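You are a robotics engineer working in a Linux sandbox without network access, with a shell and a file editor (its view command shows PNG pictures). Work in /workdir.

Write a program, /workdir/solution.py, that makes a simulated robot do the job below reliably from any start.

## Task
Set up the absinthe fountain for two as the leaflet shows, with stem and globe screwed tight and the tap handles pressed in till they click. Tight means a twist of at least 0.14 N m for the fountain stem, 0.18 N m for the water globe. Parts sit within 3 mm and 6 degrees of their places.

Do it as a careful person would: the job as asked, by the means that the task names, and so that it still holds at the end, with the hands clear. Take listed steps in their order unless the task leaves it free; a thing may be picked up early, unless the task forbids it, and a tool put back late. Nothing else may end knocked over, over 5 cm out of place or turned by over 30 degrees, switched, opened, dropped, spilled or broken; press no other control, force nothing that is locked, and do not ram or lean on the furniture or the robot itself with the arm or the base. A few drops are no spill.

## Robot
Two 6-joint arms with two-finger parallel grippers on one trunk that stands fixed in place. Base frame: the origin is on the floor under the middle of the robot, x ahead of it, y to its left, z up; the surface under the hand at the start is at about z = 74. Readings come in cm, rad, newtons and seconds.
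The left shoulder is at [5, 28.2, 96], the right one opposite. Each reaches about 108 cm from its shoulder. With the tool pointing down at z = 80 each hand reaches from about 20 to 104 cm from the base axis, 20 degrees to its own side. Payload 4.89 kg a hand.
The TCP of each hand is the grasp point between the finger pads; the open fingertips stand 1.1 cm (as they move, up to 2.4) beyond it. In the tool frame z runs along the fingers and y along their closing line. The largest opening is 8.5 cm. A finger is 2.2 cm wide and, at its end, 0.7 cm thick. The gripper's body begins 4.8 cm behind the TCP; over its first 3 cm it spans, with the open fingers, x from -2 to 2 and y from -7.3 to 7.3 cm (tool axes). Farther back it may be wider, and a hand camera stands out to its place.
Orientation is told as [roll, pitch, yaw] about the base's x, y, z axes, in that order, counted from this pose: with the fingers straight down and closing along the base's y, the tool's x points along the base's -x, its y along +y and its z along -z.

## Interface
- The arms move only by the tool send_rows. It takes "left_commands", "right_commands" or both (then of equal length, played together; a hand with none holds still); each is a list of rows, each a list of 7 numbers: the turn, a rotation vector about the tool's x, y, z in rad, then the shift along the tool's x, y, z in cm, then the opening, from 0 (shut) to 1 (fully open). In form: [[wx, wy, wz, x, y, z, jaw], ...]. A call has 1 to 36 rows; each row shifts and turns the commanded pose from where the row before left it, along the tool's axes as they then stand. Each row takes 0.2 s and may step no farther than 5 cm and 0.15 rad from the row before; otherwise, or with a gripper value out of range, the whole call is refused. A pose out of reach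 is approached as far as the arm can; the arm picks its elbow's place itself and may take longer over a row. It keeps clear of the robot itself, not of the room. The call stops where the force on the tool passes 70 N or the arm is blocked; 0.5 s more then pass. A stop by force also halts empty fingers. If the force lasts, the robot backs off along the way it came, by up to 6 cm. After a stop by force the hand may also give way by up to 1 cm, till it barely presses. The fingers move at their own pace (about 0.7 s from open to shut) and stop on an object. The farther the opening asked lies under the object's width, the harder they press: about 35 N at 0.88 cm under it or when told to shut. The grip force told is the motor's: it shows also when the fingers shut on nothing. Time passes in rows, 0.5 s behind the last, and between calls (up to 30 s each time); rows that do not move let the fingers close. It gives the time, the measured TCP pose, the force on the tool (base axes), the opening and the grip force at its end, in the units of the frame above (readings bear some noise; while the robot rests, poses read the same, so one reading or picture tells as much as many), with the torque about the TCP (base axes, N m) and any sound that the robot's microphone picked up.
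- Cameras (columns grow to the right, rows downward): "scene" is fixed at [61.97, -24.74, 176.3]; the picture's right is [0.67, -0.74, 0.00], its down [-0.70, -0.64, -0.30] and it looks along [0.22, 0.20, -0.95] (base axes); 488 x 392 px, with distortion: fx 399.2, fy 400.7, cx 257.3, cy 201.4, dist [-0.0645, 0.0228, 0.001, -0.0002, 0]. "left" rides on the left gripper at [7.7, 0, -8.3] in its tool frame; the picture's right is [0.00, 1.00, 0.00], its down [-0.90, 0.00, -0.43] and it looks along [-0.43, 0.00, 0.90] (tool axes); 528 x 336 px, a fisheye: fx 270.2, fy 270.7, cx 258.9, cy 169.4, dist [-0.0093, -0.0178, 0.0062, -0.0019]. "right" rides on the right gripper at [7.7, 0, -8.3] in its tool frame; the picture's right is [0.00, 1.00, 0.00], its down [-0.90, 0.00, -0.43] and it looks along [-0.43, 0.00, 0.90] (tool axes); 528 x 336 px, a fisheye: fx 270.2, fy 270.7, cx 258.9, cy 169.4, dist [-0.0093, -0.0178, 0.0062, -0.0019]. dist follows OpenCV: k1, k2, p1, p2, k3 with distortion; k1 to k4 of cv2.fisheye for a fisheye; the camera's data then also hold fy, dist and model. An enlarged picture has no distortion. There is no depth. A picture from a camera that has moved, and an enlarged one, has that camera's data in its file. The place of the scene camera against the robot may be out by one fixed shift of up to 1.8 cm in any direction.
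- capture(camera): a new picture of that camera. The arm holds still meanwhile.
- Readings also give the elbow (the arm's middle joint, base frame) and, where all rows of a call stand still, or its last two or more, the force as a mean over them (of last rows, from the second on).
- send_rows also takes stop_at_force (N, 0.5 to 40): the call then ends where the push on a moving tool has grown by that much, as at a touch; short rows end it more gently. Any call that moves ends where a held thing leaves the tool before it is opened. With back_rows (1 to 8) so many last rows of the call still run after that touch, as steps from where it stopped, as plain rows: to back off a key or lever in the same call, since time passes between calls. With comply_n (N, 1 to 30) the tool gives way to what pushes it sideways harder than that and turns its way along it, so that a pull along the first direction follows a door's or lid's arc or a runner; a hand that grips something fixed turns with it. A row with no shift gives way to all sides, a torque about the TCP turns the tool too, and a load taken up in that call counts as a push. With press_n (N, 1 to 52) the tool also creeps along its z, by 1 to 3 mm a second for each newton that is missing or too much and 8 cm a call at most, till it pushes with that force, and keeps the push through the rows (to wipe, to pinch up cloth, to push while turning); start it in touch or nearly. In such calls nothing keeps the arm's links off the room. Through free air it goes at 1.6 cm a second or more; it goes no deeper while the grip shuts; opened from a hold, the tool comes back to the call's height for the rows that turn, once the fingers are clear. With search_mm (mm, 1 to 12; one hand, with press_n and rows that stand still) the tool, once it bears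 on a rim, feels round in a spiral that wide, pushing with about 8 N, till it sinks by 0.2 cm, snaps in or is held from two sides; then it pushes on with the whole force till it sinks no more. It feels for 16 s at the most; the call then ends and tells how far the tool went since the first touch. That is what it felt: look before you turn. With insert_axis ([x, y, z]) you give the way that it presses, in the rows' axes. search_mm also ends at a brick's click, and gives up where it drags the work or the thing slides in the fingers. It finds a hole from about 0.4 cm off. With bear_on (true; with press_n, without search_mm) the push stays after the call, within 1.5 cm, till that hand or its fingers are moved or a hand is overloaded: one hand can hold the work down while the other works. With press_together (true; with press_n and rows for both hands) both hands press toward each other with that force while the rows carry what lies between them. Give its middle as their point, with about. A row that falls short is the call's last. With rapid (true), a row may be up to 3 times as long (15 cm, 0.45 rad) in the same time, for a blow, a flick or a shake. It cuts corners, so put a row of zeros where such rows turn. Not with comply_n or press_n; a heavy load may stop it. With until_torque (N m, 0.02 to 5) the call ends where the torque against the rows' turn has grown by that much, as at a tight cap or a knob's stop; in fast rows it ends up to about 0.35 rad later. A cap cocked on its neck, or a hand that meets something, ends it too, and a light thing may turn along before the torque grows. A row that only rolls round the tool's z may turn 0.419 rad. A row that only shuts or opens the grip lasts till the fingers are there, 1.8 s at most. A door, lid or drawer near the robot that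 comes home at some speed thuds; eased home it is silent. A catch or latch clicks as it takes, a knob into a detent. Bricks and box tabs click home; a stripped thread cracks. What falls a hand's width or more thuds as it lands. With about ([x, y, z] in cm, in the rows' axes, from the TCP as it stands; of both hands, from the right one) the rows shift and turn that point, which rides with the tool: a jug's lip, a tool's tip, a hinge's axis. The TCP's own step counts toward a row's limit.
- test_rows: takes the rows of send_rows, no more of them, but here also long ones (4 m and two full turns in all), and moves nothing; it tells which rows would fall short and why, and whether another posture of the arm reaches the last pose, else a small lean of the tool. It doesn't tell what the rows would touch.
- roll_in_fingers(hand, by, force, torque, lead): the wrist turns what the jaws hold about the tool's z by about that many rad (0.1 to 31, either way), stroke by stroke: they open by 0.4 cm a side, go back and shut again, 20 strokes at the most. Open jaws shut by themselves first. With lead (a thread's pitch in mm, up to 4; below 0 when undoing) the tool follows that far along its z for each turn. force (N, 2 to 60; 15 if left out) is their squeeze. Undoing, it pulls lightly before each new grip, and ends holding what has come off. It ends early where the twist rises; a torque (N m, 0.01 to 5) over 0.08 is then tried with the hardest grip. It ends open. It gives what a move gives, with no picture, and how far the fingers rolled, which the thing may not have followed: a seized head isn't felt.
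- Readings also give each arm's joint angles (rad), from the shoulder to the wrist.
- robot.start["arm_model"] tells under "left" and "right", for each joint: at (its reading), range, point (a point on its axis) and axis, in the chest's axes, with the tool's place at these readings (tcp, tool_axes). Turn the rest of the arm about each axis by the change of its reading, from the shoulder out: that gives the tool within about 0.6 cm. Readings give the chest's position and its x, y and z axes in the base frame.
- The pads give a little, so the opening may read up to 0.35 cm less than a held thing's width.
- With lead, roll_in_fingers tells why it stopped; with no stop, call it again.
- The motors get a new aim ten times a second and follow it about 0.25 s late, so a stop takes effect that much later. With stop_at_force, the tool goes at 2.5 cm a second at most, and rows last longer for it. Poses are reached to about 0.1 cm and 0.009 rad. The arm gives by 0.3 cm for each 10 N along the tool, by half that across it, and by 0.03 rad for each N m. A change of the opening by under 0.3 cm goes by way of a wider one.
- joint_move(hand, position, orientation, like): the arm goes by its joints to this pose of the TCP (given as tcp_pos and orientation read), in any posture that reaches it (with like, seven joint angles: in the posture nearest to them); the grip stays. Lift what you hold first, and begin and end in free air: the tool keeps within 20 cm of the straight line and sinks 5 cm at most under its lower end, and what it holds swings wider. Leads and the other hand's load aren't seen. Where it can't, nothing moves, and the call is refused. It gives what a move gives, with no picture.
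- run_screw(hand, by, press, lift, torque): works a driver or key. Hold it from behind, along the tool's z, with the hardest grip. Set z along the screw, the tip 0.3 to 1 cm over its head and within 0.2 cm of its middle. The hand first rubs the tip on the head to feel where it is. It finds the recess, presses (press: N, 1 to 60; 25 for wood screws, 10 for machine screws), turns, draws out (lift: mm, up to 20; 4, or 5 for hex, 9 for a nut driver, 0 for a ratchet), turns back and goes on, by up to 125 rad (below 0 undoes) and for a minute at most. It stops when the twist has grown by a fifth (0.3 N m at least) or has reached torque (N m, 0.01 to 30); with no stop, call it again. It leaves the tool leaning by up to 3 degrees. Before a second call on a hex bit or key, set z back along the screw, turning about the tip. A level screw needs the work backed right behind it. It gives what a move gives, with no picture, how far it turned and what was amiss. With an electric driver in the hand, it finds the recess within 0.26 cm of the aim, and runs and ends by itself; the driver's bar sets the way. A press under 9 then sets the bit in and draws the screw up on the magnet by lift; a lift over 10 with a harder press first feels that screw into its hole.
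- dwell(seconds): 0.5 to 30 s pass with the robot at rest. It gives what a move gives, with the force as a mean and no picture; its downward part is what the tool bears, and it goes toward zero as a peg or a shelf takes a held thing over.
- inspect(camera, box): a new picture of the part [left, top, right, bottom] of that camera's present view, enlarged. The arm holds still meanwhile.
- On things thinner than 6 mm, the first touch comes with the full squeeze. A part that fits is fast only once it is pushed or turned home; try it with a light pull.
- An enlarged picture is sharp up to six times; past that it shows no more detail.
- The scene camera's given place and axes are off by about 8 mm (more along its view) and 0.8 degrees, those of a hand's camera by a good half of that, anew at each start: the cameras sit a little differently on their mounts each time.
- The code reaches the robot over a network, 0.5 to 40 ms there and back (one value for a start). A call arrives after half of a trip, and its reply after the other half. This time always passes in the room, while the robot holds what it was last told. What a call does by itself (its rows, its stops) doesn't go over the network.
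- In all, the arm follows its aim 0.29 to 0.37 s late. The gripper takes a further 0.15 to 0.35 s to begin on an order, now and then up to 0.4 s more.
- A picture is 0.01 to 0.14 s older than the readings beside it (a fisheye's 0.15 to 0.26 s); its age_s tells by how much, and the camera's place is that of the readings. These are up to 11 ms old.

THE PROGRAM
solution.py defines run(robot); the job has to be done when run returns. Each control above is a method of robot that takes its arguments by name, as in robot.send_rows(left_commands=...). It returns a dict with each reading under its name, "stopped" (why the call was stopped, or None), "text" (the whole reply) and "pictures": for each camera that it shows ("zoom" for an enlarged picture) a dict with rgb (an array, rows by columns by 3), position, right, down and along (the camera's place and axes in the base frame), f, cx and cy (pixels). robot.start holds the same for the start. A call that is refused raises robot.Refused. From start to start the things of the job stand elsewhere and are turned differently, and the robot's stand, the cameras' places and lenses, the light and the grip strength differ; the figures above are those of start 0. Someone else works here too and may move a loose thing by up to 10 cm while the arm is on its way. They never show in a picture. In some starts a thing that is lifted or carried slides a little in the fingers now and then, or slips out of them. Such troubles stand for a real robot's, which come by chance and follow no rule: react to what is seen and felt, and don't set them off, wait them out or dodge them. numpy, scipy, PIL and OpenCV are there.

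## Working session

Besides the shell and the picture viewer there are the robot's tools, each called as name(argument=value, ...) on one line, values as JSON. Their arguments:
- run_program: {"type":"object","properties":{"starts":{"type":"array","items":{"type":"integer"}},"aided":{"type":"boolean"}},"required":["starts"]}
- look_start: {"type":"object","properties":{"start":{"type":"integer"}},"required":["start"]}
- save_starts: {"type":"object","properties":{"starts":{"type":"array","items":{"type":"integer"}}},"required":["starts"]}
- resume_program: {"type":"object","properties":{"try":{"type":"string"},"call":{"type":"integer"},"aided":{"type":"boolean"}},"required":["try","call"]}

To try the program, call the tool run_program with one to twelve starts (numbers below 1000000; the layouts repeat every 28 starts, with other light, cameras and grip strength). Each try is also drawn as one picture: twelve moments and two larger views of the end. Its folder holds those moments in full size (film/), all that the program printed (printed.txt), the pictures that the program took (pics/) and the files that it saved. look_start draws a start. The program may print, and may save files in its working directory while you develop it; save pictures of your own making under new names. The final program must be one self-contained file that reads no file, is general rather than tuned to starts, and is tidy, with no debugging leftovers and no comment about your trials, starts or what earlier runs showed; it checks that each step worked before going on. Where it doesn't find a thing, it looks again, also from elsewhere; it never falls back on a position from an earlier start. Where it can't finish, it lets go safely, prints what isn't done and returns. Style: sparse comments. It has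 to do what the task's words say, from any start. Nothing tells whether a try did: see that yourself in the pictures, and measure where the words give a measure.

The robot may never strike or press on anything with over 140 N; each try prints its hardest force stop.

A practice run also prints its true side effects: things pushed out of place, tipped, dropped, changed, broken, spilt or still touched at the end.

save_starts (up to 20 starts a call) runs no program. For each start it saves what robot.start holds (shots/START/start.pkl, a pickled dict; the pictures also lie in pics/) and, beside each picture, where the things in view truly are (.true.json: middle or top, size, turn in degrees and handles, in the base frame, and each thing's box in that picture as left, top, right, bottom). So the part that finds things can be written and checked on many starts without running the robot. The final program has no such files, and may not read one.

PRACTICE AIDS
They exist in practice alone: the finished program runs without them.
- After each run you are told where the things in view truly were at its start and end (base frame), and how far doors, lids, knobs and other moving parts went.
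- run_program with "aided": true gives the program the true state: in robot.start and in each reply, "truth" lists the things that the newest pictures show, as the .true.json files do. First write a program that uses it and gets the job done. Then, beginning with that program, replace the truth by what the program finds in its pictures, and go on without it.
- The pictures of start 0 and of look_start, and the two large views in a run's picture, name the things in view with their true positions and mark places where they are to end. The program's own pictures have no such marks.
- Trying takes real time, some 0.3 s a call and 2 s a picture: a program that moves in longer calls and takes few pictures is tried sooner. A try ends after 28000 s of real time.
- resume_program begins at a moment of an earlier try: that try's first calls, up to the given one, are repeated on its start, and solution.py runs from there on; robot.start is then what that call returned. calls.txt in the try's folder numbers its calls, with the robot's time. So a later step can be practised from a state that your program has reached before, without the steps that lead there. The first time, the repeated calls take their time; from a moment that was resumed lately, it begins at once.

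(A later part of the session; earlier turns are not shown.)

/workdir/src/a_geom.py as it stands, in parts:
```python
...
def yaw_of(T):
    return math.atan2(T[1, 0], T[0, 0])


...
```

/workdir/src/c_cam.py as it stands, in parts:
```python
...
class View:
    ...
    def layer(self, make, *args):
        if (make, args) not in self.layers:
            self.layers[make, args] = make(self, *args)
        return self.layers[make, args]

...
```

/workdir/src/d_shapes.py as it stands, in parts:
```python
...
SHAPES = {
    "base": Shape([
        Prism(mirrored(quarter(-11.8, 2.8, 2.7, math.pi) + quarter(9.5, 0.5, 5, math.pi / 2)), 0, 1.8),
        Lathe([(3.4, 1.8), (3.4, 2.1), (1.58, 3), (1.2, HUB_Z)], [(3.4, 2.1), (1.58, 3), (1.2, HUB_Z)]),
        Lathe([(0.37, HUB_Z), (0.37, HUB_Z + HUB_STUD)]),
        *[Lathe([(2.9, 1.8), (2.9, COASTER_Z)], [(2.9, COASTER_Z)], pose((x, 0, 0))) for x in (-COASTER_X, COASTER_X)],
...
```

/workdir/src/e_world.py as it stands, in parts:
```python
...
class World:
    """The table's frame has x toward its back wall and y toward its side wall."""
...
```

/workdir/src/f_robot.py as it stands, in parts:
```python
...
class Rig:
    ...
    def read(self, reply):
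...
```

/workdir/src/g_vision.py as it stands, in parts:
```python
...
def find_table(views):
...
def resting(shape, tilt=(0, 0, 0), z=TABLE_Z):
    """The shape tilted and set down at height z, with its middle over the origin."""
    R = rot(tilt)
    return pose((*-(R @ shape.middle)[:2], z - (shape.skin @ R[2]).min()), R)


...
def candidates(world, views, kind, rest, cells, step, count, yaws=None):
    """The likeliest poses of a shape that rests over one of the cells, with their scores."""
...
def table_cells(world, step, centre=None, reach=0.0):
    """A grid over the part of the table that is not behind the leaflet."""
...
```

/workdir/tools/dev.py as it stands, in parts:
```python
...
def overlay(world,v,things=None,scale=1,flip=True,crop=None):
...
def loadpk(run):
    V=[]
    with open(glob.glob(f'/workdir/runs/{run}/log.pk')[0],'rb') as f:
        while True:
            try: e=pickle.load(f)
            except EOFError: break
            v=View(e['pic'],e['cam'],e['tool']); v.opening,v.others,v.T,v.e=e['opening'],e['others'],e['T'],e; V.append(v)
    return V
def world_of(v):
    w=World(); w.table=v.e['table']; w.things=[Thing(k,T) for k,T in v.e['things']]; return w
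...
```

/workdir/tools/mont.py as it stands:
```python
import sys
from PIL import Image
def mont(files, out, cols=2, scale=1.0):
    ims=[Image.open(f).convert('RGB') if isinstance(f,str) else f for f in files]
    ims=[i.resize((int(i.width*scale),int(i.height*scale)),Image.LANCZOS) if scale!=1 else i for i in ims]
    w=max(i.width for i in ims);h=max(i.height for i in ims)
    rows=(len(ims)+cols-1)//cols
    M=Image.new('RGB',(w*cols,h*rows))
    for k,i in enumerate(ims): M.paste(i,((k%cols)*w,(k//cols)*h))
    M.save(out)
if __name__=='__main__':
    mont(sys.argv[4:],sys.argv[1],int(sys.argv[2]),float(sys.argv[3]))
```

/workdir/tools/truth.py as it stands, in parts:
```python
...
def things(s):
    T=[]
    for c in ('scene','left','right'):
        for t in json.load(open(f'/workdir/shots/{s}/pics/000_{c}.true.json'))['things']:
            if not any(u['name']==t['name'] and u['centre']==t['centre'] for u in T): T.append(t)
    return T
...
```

run_program(starts=[8,1,2,3,4,6,10,11,14,17], aided=true)

```text
start 8: the program ran to its end; ended at 64 s after 42 calls; force stops 0; side effects: none; picture: runs/010_start8/film.png
truly, at the start (base frame, cm): fountain base middle [70.9, -10.1, 76.6], turned -179.0 degrees; tap crossbar middle [82.4, 3.0, 75.1], turned 13.0 degrees; ice basket middle [67.4, 13.0, 75.9], turned -78.0 degrees; fountain lid middle [67.2, 2.2, 76.0], turned -101.0 degrees; absinthe glass middle [34.7, 2.4, 79.3], turned -172.0 degrees; slotted spoon middle [47.0, 8.4, 75.3], turned -174.0 degrees; sugar cube middle [41.1, -11.0, 74.8], turned -42.0 degrees; absinthe glass middle [50.8, -16.3, 79.3], turned -74.0 degrees; slotted spoon middle [47.7, 1.6, 75.3], turned -174.0 degrees; sugar cube middle [58.4, 7.0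, 74.8], turned 64.0 degrees; fountain stem middle [97.9, -11.5, 84.3], turned -63.0 degrees; tap handle middle [85.1, 13.5, 75.9], turned 23.0 degrees; tap handle middle [94.3, 12.3, 75.9], turned 58.0 degrees; water globe middle [106.4, -7.7, 80.7], turned 35.0 degrees; leaflet middle [59.6, -36.7, 87.3], turned 178.0 degrees; spoon rest middle [47.1, 5.0, 74.6], turned -174.0 degrees
truly, at the end (base frame, cm): fountain base middle [70.9, -10.1, 76.6], turned -179.0 degrees; tap crossbar middle [82.4, 3.0, 75.1], turned 13.0 degrees; ice basket middle [67.4, 13.0, 75.9], turned -78.0 degrees; fountain lid middle [67.2, 2.2, 76.0], turned -101.0 degrees; absinthe glass middle [34.7, 2.4, 79.3], turned -172.0 degrees; slotted spoon middle [47.0, 8.4, 75.3], turned -174.0 degrees; sugar cube middle [41.1, -11.0, 74.8], turned -42.0 degrees; absinthe glass middle [50.8, -16.3, 79.3], turned -74.0 degrees; slotted spoon middle [47.7, 1.6, 75.3], turned -174.0 degrees; sugar cube middle [58.4, 7.0, 74.8], turned 64.0 degrees; fountain stem middle [97.9, -11.5, 84.3], turned -63.0 degrees; tap handle middle [94.3, 12.3, 75.9], turned 58.0 degrees; water globe middle [106.4, -7.7, 80.7], turned 35.0 degrees; drying block middle [101.0, 11.2, 75.0], turned 180.0 degrees; peg board middle [100.9, -17.3, 75.1], turned -153.0 degrees; leaflet middle [59.6, -36.7, 87.3], turned 178.0 degrees
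base [70.854, -10.105, 74.012] -179.25422177803372 [[7.54, -0.21, -8.67], [7.53, 0.04, -8.42]] 54.5 8.282844655

start 1: the program ran to its end; ended at 63 s after 42 calls; force stops 0; side effects: none; picture: runs/010_start1/film.png
truly, at the start (base frame, cm): fountain base middle [88.3, 12.5, 76.6], turned 99.0 degrees; tap crossbar middle [65.2, 14.4, 75.1], turned -87.0 degrees; ice basket middle [64.9, -2.2, 75.9], turned -90.0 degrees; fountain lid middle [73.4, -1.0, 76.0], turned 35.0 degrees; absinthe glass middle [90.2, -12.8, 79.3], turned 120.0 degrees; slotted spoon middle [63.1, -17.2, 75.3], turned -90.0 degrees; sugar cube middle [76.4, -18.2, 74.8], turned 125.0 degrees; absinthe glass middle [89.2, -29.4, 79.3], turned 39.0 degrees; slotted spoon middle [69.9, -17.2, 75.3], turned -90.0 degrees; sugar cube middle [61.5, -27.8, 74.8], turned 34.0 degrees; fountain stem middle [77.0, 37.3, 84.3], turned -4.0 degrees; tap handle middle [72.9, 18.1, 75.9], turned -105.0 degrees; tap handle middle [71.9, 27.9, 75.9], turned 84.0 degrees; water globe middle [88.0, 46.3, 80.7], turned 8.0 degrees; spoon rest middle [66.5, -17.5, 74.6], turned -90.0 degrees; drying block middle [63.8, 36.0, 75.0], turned -90.0 degrees
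truly, at the end (base frame, cm): fountain base middle [88.3, 12.5, 76.6], turned 99.0 degrees; tap crossbar middle [65.2, 14.4, 75.1], turned -87.0 degrees; ice basket middle [64.9, -2.2, 75.9], turned -90.0 degrees; fountain lid middle [73.4, -1.0, 76.0], turned 35.0 degrees; absinthe glass middle [90.2, -12.8, 79.3], turned 120.0 degrees; slotted spoon middle [63.1, -17.2, 75.3], turned -90.0 degrees; sugar cube middle [76.4, -18.2, 74.8], turned 125.0 degrees; absinthe glass middle [89.2, -29.4, 79.3], turned 39.0 degrees; slotted spoon middle [69.9, -17.2, 75.3], turned -90.0 degrees; sugar cube middle [61.5, -27.8, 74.8], turned 34.0 degrees; fountain stem middle [77.0, 37.3, 84.3], turned -4.0 degrees; tap handle middle [72.9, 18.1, 75.9], turned -105.0 degrees; tap handle middle [71.9, 27.9, 75.9], turned 84.0 degrees; water globe middle [88.0, 46.3, 80.7], turned 8.0 degrees; drying block middle [63.8, 36.0, 75.0], turned -90.0 degrees; peg board middle [83.5, 36.9, 75.1], turned -94.0 degrees
truly, parts that move: back bar lamp switch rocker turns from -7 (shut) to 7 (open) degrees: 7 at the start, 7 to 7 on the way, 7 at the end
base [86.698, 22.595, 73.994] -82.22234329325967 [[7.51, 0.35, -8.33], [7.38, 1.15, -9.83]] 51.8 7.978037431000001

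start 2: the program crashed; ended at 10 s after 11 calls; force stops 0; side effects: none; picture: runs/010_start2/film.png
truly, at the start (base frame, cm): fountain base middle [88.0, 8.0, 76.6], turned -90.0 degrees; tap crossbar middle [73.1, 14.7, 75.1], turned 130.0 degrees; ice basket middle [66.1, 0.9, 75.9], turned 168.0 degrees; fountain lid middle [100.5, 1.9, 76.0], turned -171.0 degrees; absinthe glass middle [87.6, -22.7, 79.3], turned 102.0 degrees; slotted spoon middle [71.5, -17.7, 75.3], turned -120.0 degrees; sugar cube middle [81.7, -9.4, 74.8], turned 11.0 degrees; absinthe glass middle [99.4, -12.1, 79.3], turned 122.0 degrees; slotted spoon middle [77.4, -21.0, 75.3], turned -120.0 degrees; sugar cube middle [92.7, -30.2, 74.8], turned 90.0 degrees; fountain stem middle [85.6, 33.5, 84.3], turned -1.0 degrees; tap handle middle [68.9, 27.0, 75.9], turned -73.0 degrees; tap handle middle [77.5, 33.6, 75.9], turned -1.0 degrees; water globe middle [106.3, 30.4, 80.7], turned -68.0 degrees; drying block middle [68.8, 36.0, 75.0], turned -90.0 degrees; spoon rest middle [74.3, -19.6, 74.6], turned -120.0 degrees
truly, at the end (base frame, cm): fountain base middle [88.0, 8.0, 76.6], turned -90.0 degrees; tap crossbar middle [73.1, 14.7, 75.1], turned 130.0 degrees; ice basket middle [66.1, 0.9, 75.9], turned 168.0 degrees; fountain lid middle [100.5, 1.9, 76.0], turned -171.0 degrees; absinthe glass middle [87.6, -22.7, 79.3], turned 102.0 degrees; slotted spoon middle [71.5, -17.7, 75.3], turned -120.0 degrees; sugar cube middle [81.7, -9.4, 74.8], turned 11.0 degrees; absinthe glass middle [99.4, -12.1, 79.3], turned 122.0 degrees; slotted spoon middle [77.4, -21.0, 75.3], turned -120.0 degrees; sugar cube middle [92.7, -30.2, 74.8], turned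 90.0 degrees; fountain stem middle [85.6, 33.5, 84.3], turned -1.0 degrees; tap handle middle [68.9, 27.0, 75.9], turned -73.0 degrees; tap handle middle [77.5, 33.6, 75.9], turned -1.0 degrees; water globe middle [106.3, 30.4, 80.7], turned -68.0 degrees
Traceback (most recent call last):
  File "solution.py", line 1162, in run
    TAG[0]='survey'; survey(rig)
                     ~~~~~~^^^^^
  File "solution.py", line 1114, in survey
    world.things.append(best_fit(world, views, "leaflet", 2, yaw_of(world.table) + np.radians(np.arange(-125, -54, 5))))
                        ~~~~~~~~^^^^^^^^^^^^^^^^^^^^^^^^^^^^^^^^^^^^^^^^^^^^^^^^^^^^^^^^^^^^^^^^^^^^^^^^^^^^^^^^^^^^^^^
  File "solution.py", line 1105, in best_fit
    return max(found, key=lambda f: f[0])[1]
           ~~~^^^^^^^^^^^^^^^^^^^^^^^^^^^
ValueError: max() iterable argument is empty

start 3: the program ran to its end; ended at 64 s after 42 calls; force stops 0; side effects: none; picture: runs/010_start3/film.png
truly, at the start (base frame, cm): fountain base middle [84.8, -4.0, 76.6], turned -85.0 degrees; tap crossbar middle [64.0, 9.1, 75.1], turned 87.0 degrees; ice basket middle [71.4, 10.6, 75.9], turned 170.0 degrees; fountain lid middle [69.4, -12.3, 76.0], turned -20.0 degrees; absinthe glass middle [86.0, -27.9, 79.3], turned 116.0 degrees; slotted spoon middle [64.2, -32.6, 75.3], turned -78.0 degrees; sugar cube middle [98.2, -14.4, 74.8], turned 75.0 degrees; absinthe glass middle [97.5, -28.5, 79.3], turned 47.0 degrees; slotted spoon middle [70.8, -31.2, 75.3], turned -78.0 degrees; sugar cube middle [71.5, -3.7, 74.8], turned 170.0 degrees; fountain stem middle [83.3, 19.3, 84.3], turned 22.0 degrees; tap handle middle [59.3, 35.2, 75.9], turned 113.0 degrees; tap handle middle [60.0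, -13.0, 75.9], turned 24.0 degrees; water globe middle [94.8, 18.7, 81.9], turned -77.0 degrees; spoon rest middle [67.6, -32.1, 74.6], turned -78.0 degrees; drying block middle [63.8, 26.0, 75.0], turned -90.0 degrees
truly, at the end (base frame, cm): fountain base middle [84.8, -4.0, 76.6], turned -85.0 degrees; tap crossbar middle [64.0, 9.1, 75.1], turned 87.0 degrees; ice basket middle [71.4, 10.6, 75.9], turned 170.0 degrees; fountain lid middle [69.4, -12.3, 76.0], turned -20.0 degrees; absinthe glass middle [86.0, -27.9, 79.3], turned 116.0 degrees; slotted spoon middle [64.2, -32.6, 75.3], turned -78.0 degrees; sugar cube middle [98.2, -14.4, 74.8], turned 75.0 degrees; absinthe glass middle [97.5, -28.5, 79.3], turned 47.0 degrees; slotted spoon middle [70.8, -31.2, 75.3], turned -78.0 degrees; sugar cube middle [71.5, -3.7, 74.8], turned 170.0 degrees; fountain stem middle [83.3, 19.3, 84.3], turned 22.0 degrees; tap handle middle [59.3, 35.2, 75.9], turned 113.0 degrees; tap handle middle [60.0, -13.0, 75.9], turned 24.0 degrees; water globe middle [94.8, 18.7, 81.9], turned -77.0 degrees; peg board middle [89.4, 21.7, 75.1], turned -68.0 degrees; drying block middle [63.8, 26.0, 75.0], turned -90.0 degrees
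base [84.805, -3.999, 73.959] -85.38947617022811 [[7.9, -0.42, -8.74], [7.75, 0.11, -8.76]] 52.8 7.207139881000001

start 4: the program crashed; ended at 57 s after 38 calls; force stops 0; side effects: none; picture: runs/010_start4/film.png
truly, at the start (base frame, cm): fountain base middle [83.0, -8.0, 76.6], turned 180.0 degrees; tap crossbar middle [92.9, 5.8, 75.1], turned 159.0 degrees; ice basket middle [75.4, 4.5, 75.9], turned -22.0 degrees; fountain lid middle [72.2, -19.9, 76.0], turned -71.0 degrees; absinthe glass middle [62.6, -11.8, 79.3], turned -1.0 degrees; slotted spoon middle [62.6, 12.8, 75.3], turned 171.0 degrees; sugar cube middle [84.6, -18.3, 74.8], turned 102.0 degrees; absinthe glass middle [48.7, -10.1, 79.3], turned -154.0 degrees; slotted spoon middle [61.5, 6.1, 75.3], turned 171.0 degrees; sugar cube middle [80.1, -20.6, 74.8], turned 131.0 degrees; fountain stem middle [106.5, -10.5, 84.3], turned -89.0 degrees; tap handle middle [96.5, 14.5, 75.9], turned 149.0 degrees; tap handle middle [86.7, 14.2, 75.9], turned -32.0 degrees; water globe middle [104.6, -29.7, 80.7], turned 85.0 degrees; spoon rest middle [61.8, 9.5, 74.6], turned 171.0 degrees; leaflet middle [75.9, -37.2, 87.3], turned 178.0 degrees
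truly, at the end (base frame, cm): fountain base middle [83.0, -8.0, 76.6], turned 180.0 degrees; tap crossbar middle [92.9, 5.8, 75.1], turned 159.0 degrees; ice basket middle [75.4, 4.5, 75.9], turned -22.0 degrees; fountain lid middle [72.2, -19.9, 76.0], turned -71.0 degrees; absinthe glass middle [62.6, -11.8, 79.3], turned -1.0 degrees; slotted spoon middle [62.6, 12.8, 75.3], turned 171.0 degrees; sugar cube middle [84.6, -18.3, 74.8], turned 102.0 degrees; absinthe glass middle [48.7, -10.1, 79.3], turned -154.0 degrees; slotted spoon middle [61.5, 6.1, 75.3], turned 171.0 degrees; sugar cube middle [80.1, -20.6, 74.8], turned 131.0 degrees; fountain stem middle [106.5, -10.5, 84.3], turned -89.0 degrees; tap handle middle [96.5, 14.5, 75.9], turned 149.0 degrees; tap handle middle [86.7, 14.2, 75.9], turned -32.0 degrees; water globe middle [104.6, -29.7, 80.7], turned 85.0 degrees; spoon rest middle [61.8, 9.5, 74.6], turned 171.0 degrees; leaflet middle [75.9, -37.2, 87.3], turned 178.0 degrees
base [82.983, -8.029, 73.96] 179.96543684594212 [[7.77, -0.12, -8.25], [7.21, 0.26, -8.29]] 54.2 8.756573799
solution.py:944: RuntimeWarning: Mean of empty slice.
  chosen, far = [], np.linalg.norm(P - P.mean(0), axis=1)
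  ret = um.true_divide(
Traceback (most recent call last):
  File "solution.py", line 1169, in run
    for k in spread((poses@MOUNT)[:,:3,2]*[1,1,2],2):
             ~~~~~~^^^^^^^^^^^^^^^^^^^^^^^^^^^^^^^^^
  File "solution.py", line 946, in spread
    chosen.append(far.argmax())
                  ~~~~~~~~~~^^
ValueError: attempt to get argmax of an empty sequence

start 6: the program crashed; ended at 10 s after 11 calls; force stops 0; side effects: none; picture: runs/010_start6/film.png
truly, at the start (base frame, cm): fountain base middle [95.1, 4.4, 76.6], turned 76.0 degrees; tap crossbar middle [69.8, 9.5, 75.1], turned -87.0 degrees; ice basket middle [86.9, -18.9, 75.9], turned -167.0 degrees; fountain lid middle [78.5, 10.8, 76.0], turned -27.0 degrees; absinthe glass middle [93.7, -33.9, 79.3], turned -155.0 degrees; slotted spoon middle [69.1, -25.4, 75.3], turned -98.0 degrees; sugar cube middle [84.3, -33.3, 74.8], turned -166.0 degrees; absinthe glass middle [73.2, -10.2, 79.3], turned -172.0 degrees; slotted spoon middle [75.9, -26.3, 75.3], turned -98.0 degrees; sugar cube middle [71.7, -38.0, 74.8], turned -62.0 degrees; fountain stem middle [80.2, 33.8, 84.3], turned -2.0 degrees; tap handle middle [63.9, 17.3, 75.9], turned -51.0 degrees; tap handle middle [65.6, 43.4, 75.9], turned 131.0 degrees; water globe middle [93.0, 41.7, 80.7], turned 178.0 degrees; drying block middle [68.8, 31.0, 75.0], turned -90.0 degrees; spoon rest middle [72.5, -26.1, 74.6], turned -98.0 degrees
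truly, at the end (base frame, cm): fountain base middle [95.1, 4.4, 76.6], turned 76.0 degrees; tap crossbar middle [69.8, 9.5, 75.1], turned -87.0 degrees; ice basket middle [86.9, -18.9, 75.9], turned -167.0 degrees; fountain lid middle [78.5, 10.8, 76.0], turned -27.0 degrees; absinthe glass middle [93.7, -33.9, 79.3], turned -155.0 degrees; slotted spoon middle [69.1, -25.4, 75.3], turned -98.0 degrees; sugar cube middle [84.3, -33.3, 74.8], turned -166.0 degrees; absinthe glass middle [73.2, -10.2, 79.3], turned -172.0 degrees; slotted spoon middle [75.9, -26.3, 75.3], turned -98.0 degrees; sugar cube middle [71.7, -38.0, 74.8], turned -62.0 degrees; fountain stem middle [80.2, 33.8, 84.3], turned -2.0 degrees; tap handle middle [63.9, 17.3, 75.9], turned -51.0 degrees; tap handle middle [65.6, 43.4, 75.9], turned 131.0 degrees; water globe middle [93.0, 41.7, 80.7], turned 178.0 degrees; drying block middle [68.8, 31.0, 75.0], turned -90.0 degrees
Traceback (most recent call last):
  File "solution.py", line 1162, in run
    TAG[0]='survey'; survey(rig)
                     ~~~~~~^^^^^
  File "solution.py", line 1114, in survey
    world.things.append(best_fit(world, views, "leaflet", 2, yaw_of(world.table) + np.radians(np.arange(-125, -54, 5))))
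                        ~~~~~~~~^^^^^^^^^^^^^^^^^^^^^^^^^^^^^^^^^^^^^^^^^^^^^^^^^^^^^^^^^^^^^^^^^^^^^^^^^^^^^^^^^^^^^^^
  File "solution.py", line 1105, in best_fit
    return max(found, key=lambda f: f[0])[1]
           ~~~^^^^^^^^^^^^^^^^^^^^^^^^^^^
ValueError: max() iterable argument is empty

start 10: the program crashed; ended at 54 s after 38 calls; force stops 0; side effects: none; picture: runs/010_start10/film.png
truly, at the start (base frame, cm): fountain base middle [83.0, -2.0, 76.6], turned -90.0 degrees; tap crossbar middle [61.3, 5.8, 75.1], turned 87.0 degrees; ice basket middle [67.3, -13.4, 75.9], turned 163.0 degrees; fountain lid middle [95.4, -1.2, 76.0], turned -6.0 degrees; absinthe glass middle [84.9, -29.7, 79.3], turned -134.0 degrees; slotted spoon middle [68.0, -33.4, 75.3], turned -98.0 degrees; sugar cube middle [60.1, -11.3, 74.8], turned -155.0 degrees; absinthe glass middle [95.4, -13.3, 79.3], turned -97.0 degrees; slotted spoon middle [74.8, -34.4, 75.3], turned -98.0 degrees; sugar cube middle [84.3, -39.1, 74.8], turned 112.0 degrees; fountain stem middle [78.0, 26.4, 84.3], turned 6.0 degrees; tap handle middle [70.1, 9.5, 75.9], turned 155.0 degrees; tap handle middle [72.3, -5.0, 75.9], turned 13.0 degrees; water globe middle [105.9, 30.3, 79.0], turned -141.0 degrees; spoon rest middle [71.4, -34.1, 74.6], turned -98.0 degrees; drying block middle [63.8, 26.0, 75.0], turned -90.0 degrees
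truly, at the end (base frame, cm): fountain base middle [83.0, -2.0, 76.6], turned -90.0 degrees; tap crossbar middle [61.3, 5.8, 75.1], turned 87.0 degrees; ice basket middle [67.3, -13.4, 75.9], turned 163.0 degrees; fountain lid middle [95.4, -1.2, 76.0], turned -6.0 degrees; absinthe glass middle [84.9, -29.7, 79.3], turned -134.0 degrees; slotted spoon middle [68.0, -33.4, 75.3], turned -98.0 degrees; sugar cube middle [60.1, -11.3, 74.8], turned -155.0 degrees; absinthe glass middle [95.4, -13.3, 79.3], turned -97.0 degrees; slotted spoon middle [74.8, -34.4, 75.3], turned -98.0 degrees; sugar cube middle [84.3, -39.1, 74.8], turned 112.0 degrees; fountain stem middle [78.0, 26.4, 84.3], turned 6.0 degrees; tap handle middle [70.1, 9.5, 75.9], turned 155.0 degrees; tap handle middle [72.3, -5.0, 75.9], turned 13.0 degrees; water globe middle [105.9, 30.3, 79.0], turned -141.0 degrees; back bar lamp switch rocker middle [67.0, 58.5, 119.3], turned to 7.0 degrees (shut -7.0, open 7.0); drying block middle [63.8, 26.0, 75.0], turned -90.0 degrees
truly, parts that move: back bar lamp switch rocker turns from -7 (shut) to 7 (open) degrees: 7 at the start, 7 to 7 on the way, 7 at the end
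base [83.008, -1.998, 73.996] -90.09771833673904 [[7.32, 0.05, -8.04], [7.72, 0.28, -7.9]] 51.8 8.241900571
solution.py:944: RuntimeWarning: Mean of empty slice.
  chosen, far = [], np.linalg.norm(P - P.mean(0), axis=1)
  ret = um.true_divide(
Traceback (most recent call last):
  File "solution.py", line 1169, in run
    for k in spread((poses@MOUNT)[:,:3,2]*[1,1,2],2):
             ~~~~~~^^^^^^^^^^^^^^^^^^^^^^^^^^^^^^^^^
  File "solution.py", line 946, in spread
    chosen.append(far.argmax())
                  ~~~~~~~~~~^^
ValueError: attempt to get argmax of an empty sequence

start 11: the program ran to its end; ended at 66 s after 42 calls; force stops 0; side effects: none; picture: runs/010_start11/film.png
truly, at the start (base frame, cm): fountain base middle [78.5, 10.6, 76.6], turned -135.0 degrees; tap crossbar middle [82.7, -2.6, 75.1], turned -128.0 degrees; ice basket middle [46.4, -11.3, 75.9], turned 75.0 degrees; fountain lid middle [56.0, -5.0, 76.0], turned 120.0 degrees; absinthe glass middle [57.8, 14.9, 79.3], turned -27.0 degrees; slotted spoon middle [46.8, 7.5, 75.3], turned -138.0 degrees; sugar cube middle [65.9, -1.9, 74.8], turned -117.0 degrees; absinthe glass middle [60.4, -14.5, 79.3], turned -76.0 degrees; slotted spoon middle [51.4, 2.4, 75.3], turned -138.0 degrees; sugar cube middle [55.9, -25.9, 74.8], turned -115.0 degrees; fountain stem middle [98.2, 34.3, 84.3], turned -57.0 degrees; tap handle middle [83.2, 35.9, 75.9], turned -52.0 degrees; tap handle middle [82.9, 30.3, 75.9], turned 61.0 degrees; water globe middle [106.3, 19.8, 81.9], turned -142.0 degrees; drying block middle [84.7, 44.0, 75.0], turned -135.0 degrees; spoon rest middle [48.9, 4.8, 74.6], turned -138.0 degrees
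truly, at the end (base frame, cm): fountain base middle [78.5, 10.6, 76.6], turned -135.0 degrees; tap crossbar middle [82.7, -2.6, 75.1], turned -128.0 degrees; ice basket middle [46.4, -11.3, 75.9], turned 75.0 degrees; fountain lid middle [56.0, -5.0, 76.0], turned 120.0 degrees; absinthe glass middle [57.8, 14.9, 79.3], turned -27.0 degrees; slotted spoon middle [46.8, 7.5, 75.3], turned -138.0 degrees; sugar cube middle [65.9, -1.9, 74.8], turned -117.0 degrees; absinthe glass middle [60.4, -14.5, 79.3], turned -76.0 degrees; slotted spoon middle [51.4, 2.4, 75.3], turned -138.0 degrees; sugar cube middle [55.9, -25.9, 74.8], turned -115.0 degrees; fountain stem middle [98.2, 34.3, 84.3], turned -57.0 degrees; tap handle middle [83.2, 35.9, 75.9], turned -52.0 degrees; tap handle middle [82.9, 30.3, 75.9], turned 61.0 degrees; water globe middle [106.3, 19.8, 81.9], turned -142.0 degrees; peg board middle [101.7, 28.9, 75.1], turned -147.0 degrees; leaflet middle [83.9, -23.4, 87.3], turned -133.0 degrees
base [78.492, 10.585, 73.953] -134.96900341264865 [[7.76, 0.09, -8.98], [7.61, -0.05, -8.41]] 52.7 7.765435838

start 14: the program ran to its end; ended at 67 s after 42 calls; force stops 0; side effects: none; picture: runs/010_start14/film.png
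truly, at the start (base frame, cm): fountain base middle [75.0, -7.6, 76.6], turned -180.0 degrees; tap crossbar middle [69.7, -17.0, 75.1], turned -2.0 degrees; ice basket middle [71.5, 7.1, 75.9], turned -78.0 degrees; fountain lid middle [82.2, 10.0, 76.0], turned 125.0 degrees; absinthe glass middle [54.0, -13.0, 79.3], turned 70.0 degrees; slotted spoon middle [55.0, 12.5, 75.3], turned 178.0 degrees; sugar cube middle [50.6, 0.8, 74.8], turned -129.0 degrees; absinthe glass middle [42.7, -12.9, 79.3], turned -70.0 degrees; slotted spoon middle [54.8, 5.7, 75.3], turned 178.0 degrees; sugar cube middle [39.4, -0.8, 74.8], turned 74.0 degrees; fountain stem middle [104.3, -10.1, 84.3], turned -119.0 degrees; tap handle middle [93.5, 14.1, 75.9], turned 59.0 degrees; tap handle middle [93.0, 1.1, 76.2], turned -55.0 degrees; water globe middle [99.0, -23.7, 81.9], turned -165.0 degrees; leaflet middle [54.9, -35.3, 87.3], turned -171.0 degrees; spoon rest middle [54.7, 9.1, 74.6], turned 178.0 degrees
truly, at the end (base frame, cm): fountain base middle [75.0, -7.6, 76.6], turned -180.0 degrees; tap crossbar middle [69.7, -17.0, 75.1], turned -2.0 degrees; ice basket middle [71.5, 7.1, 75.9], turned -78.0 degrees; fountain lid middle [82.2, 10.0, 76.0], turned 125.0 degrees; absinthe glass middle [54.0, -13.0, 79.3], turned 70.0 degrees; slotted spoon middle [55.0, 12.5, 75.3], turned 178.0 degrees; sugar cube middle [50.6, 0.8, 74.8], turned -129.0 degrees; absinthe glass middle [42.7, -12.9, 79.3], turned -70.0 degrees; slotted spoon middle [54.8, 5.7, 75.3], turned 178.0 degrees; sugar cube middle [39.4, -0.8, 74.8], turned 74.0 degrees; fountain stem middle [104.3, -10.1, 84.3], turned -119.0 degrees; tap handle middle [93.5, 14.1, 75.9], turned 59.0 degrees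; tap handle middle [93.0, 1.1, 76.2], turned -55.0 degrees; water globe middle [99.0, -23.7, 81.9], turned -165.0 degrees; drying block middle [99.0, 2.4, 75.0], turned 161.0 degrees; peg board middle [101.2, -15.8, 75.1], turned 151.0 degrees
base [74.961, -7.618, 74.025] -179.6768106348023 [[7.35, -0.0, -8.25], [7.39, -0.38, -8.82]] 55.9 8.665249316999999

start 17: the program ran to its end; ended at 64 s after 42 calls; force stops 0; side effects: none; picture: runs/010_start17/film.png
truly, at the start (base frame, cm): fountain base middle [83.0, 3.0, 76.6], turned -90.0 degrees; tap crossbar middle [66.3, 9.8, 75.1], turned -51.0 degrees; ice basket middle [62.6, -5.2, 75.9], turned 125.0 degrees; fountain lid middle [72.2, -7.8, 76.0], turned -8.0 degrees; absinthe glass middle [92.2, -28.3, 79.3], turned 18.0 degrees; slotted spoon middle [65.8, -23.9, 75.3], turned -101.0 degrees; sugar cube middle [91.3, -19.1, 74.8], turned 128.0 degrees; absinthe glass middle [82.8, -23.6, 79.3], turned -50.0 degrees; slotted spoon middle [72.5, -25.1, 75.3], turned -101.0 degrees; sugar cube middle [92.3, 0.0, 74.8], turned -136.0 degrees; fountain stem middle [77.1, 29.4, 84.3], turned 11.0 degrees; tap handle middle [66.9, 47.3, 75.9], turned -166.0 degrees; tap handle middle [74.3, 40.7, 75.9], turned 162.0 degrees; water globe middle [102.9, 28.1, 79.0], turned 97.0 degrees; drying block middle [63.8, 31.0, 75.0], turned -90.0 degrees; peg board middle [83.4, 30.7, 75.1], turned -79.0 degrees
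truly, at the end (base frame, cm): fountain base middle [83.0, 3.0, 76.6], turned -90.0 degrees; tap crossbar middle [66.3, 9.8, 75.1], turned -51.0 degrees; ice basket middle [62.6, -5.2, 75.9], turned 125.0 degrees; fountain lid middle [72.2, -7.8, 76.0], turned -8.0 degrees; absinthe glass middle [92.2, -28.3, 79.3], turned 18.0 degrees; slotted spoon middle [65.8, -23.9, 75.3], turned -101.0 degrees; sugar cube middle [91.3, -19.1, 74.8], turned 128.0 degrees; absinthe glass middle [82.8, -23.6, 79.3], turned -50.0 degrees; slotted spoon middle [72.5, -25.1, 75.3], turned -101.0 degrees; sugar cube middle [92.3, 0.0, 74.8], turned -136.0 degrees; fountain stem middle [77.1, 29.4, 84.3], turned 11.0 degrees; tap handle middle [66.9, 47.3, 75.9], turned -166.0 degrees; tap handle middle [74.3, 40.7, 75.9], turned 162.0 degrees; water globe middle [102.9, 28.1, 79.0], turned 97.0 degrees; peg board middle [83.4, 30.7, 75.1], turned -79.0 degrees; drying block middle [63.8, 31.0, 75.0], turned -90.0 degrees
base [82.997, 3.001, 73.999] -90.01843071712062 [[7.69, 0.06, -8.29], [7.48, 0.22, -8.26]] 52.6 8.168757672
```

```bash
cd /workdir
cat > /tmp/t2.py <<'E'
exec(open('/workdir/tools/dev.py').read())
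ims=[]
for s in (1,2,6):
  V=loadpk(f'010_start{s}'); w=World(); w.table=find_table(V[:7]); print(w.table[:2,3],math.degrees(yaw_of(w.table)))
  if s==1:
    w=world_of(V[7]); print([(t.kind,t.T[:3,3]) for t in w.things]); w.things.pop()
    print([(round(a,2),T[:2,3],round(math.degrees(yaw_of(T)))) for a,T in candidates(w,V[:6],'base',resting(SHAPES['base']),table_cells(w,1.2),1.2,3)])
  for k in (0,1,3):
    v=V[k]; a=v.rgb.copy(); m=v.layer(open_sight); b=v.layer(bare_table,0).reshape(m.shape)
    a[b&m]=a[b&m]//2+np.uint8([0,90,0]); v.rgb=a; ims.append(overlay(w,v))
mont(ims,'/workdir/view/a.png',3)
E
timeout 100 python3 /tmp/t2.py
```

```text
[90.279 15.998] -1.0
[('leaflet', array([ 87.274, -16.07 ,  73.999])), ('base', array([86.253, 21.613, 73.996]))]
[(np.float64(0.31), array([87.76 , 20.642]), -92), (np.float64(0.27), array([86.77 , 32.661]), 89), (np.float64(0.22), array([78.413, 35.208]), 11)]
[96.278 15.893] -1.0
[97. 12.] 0.0
```

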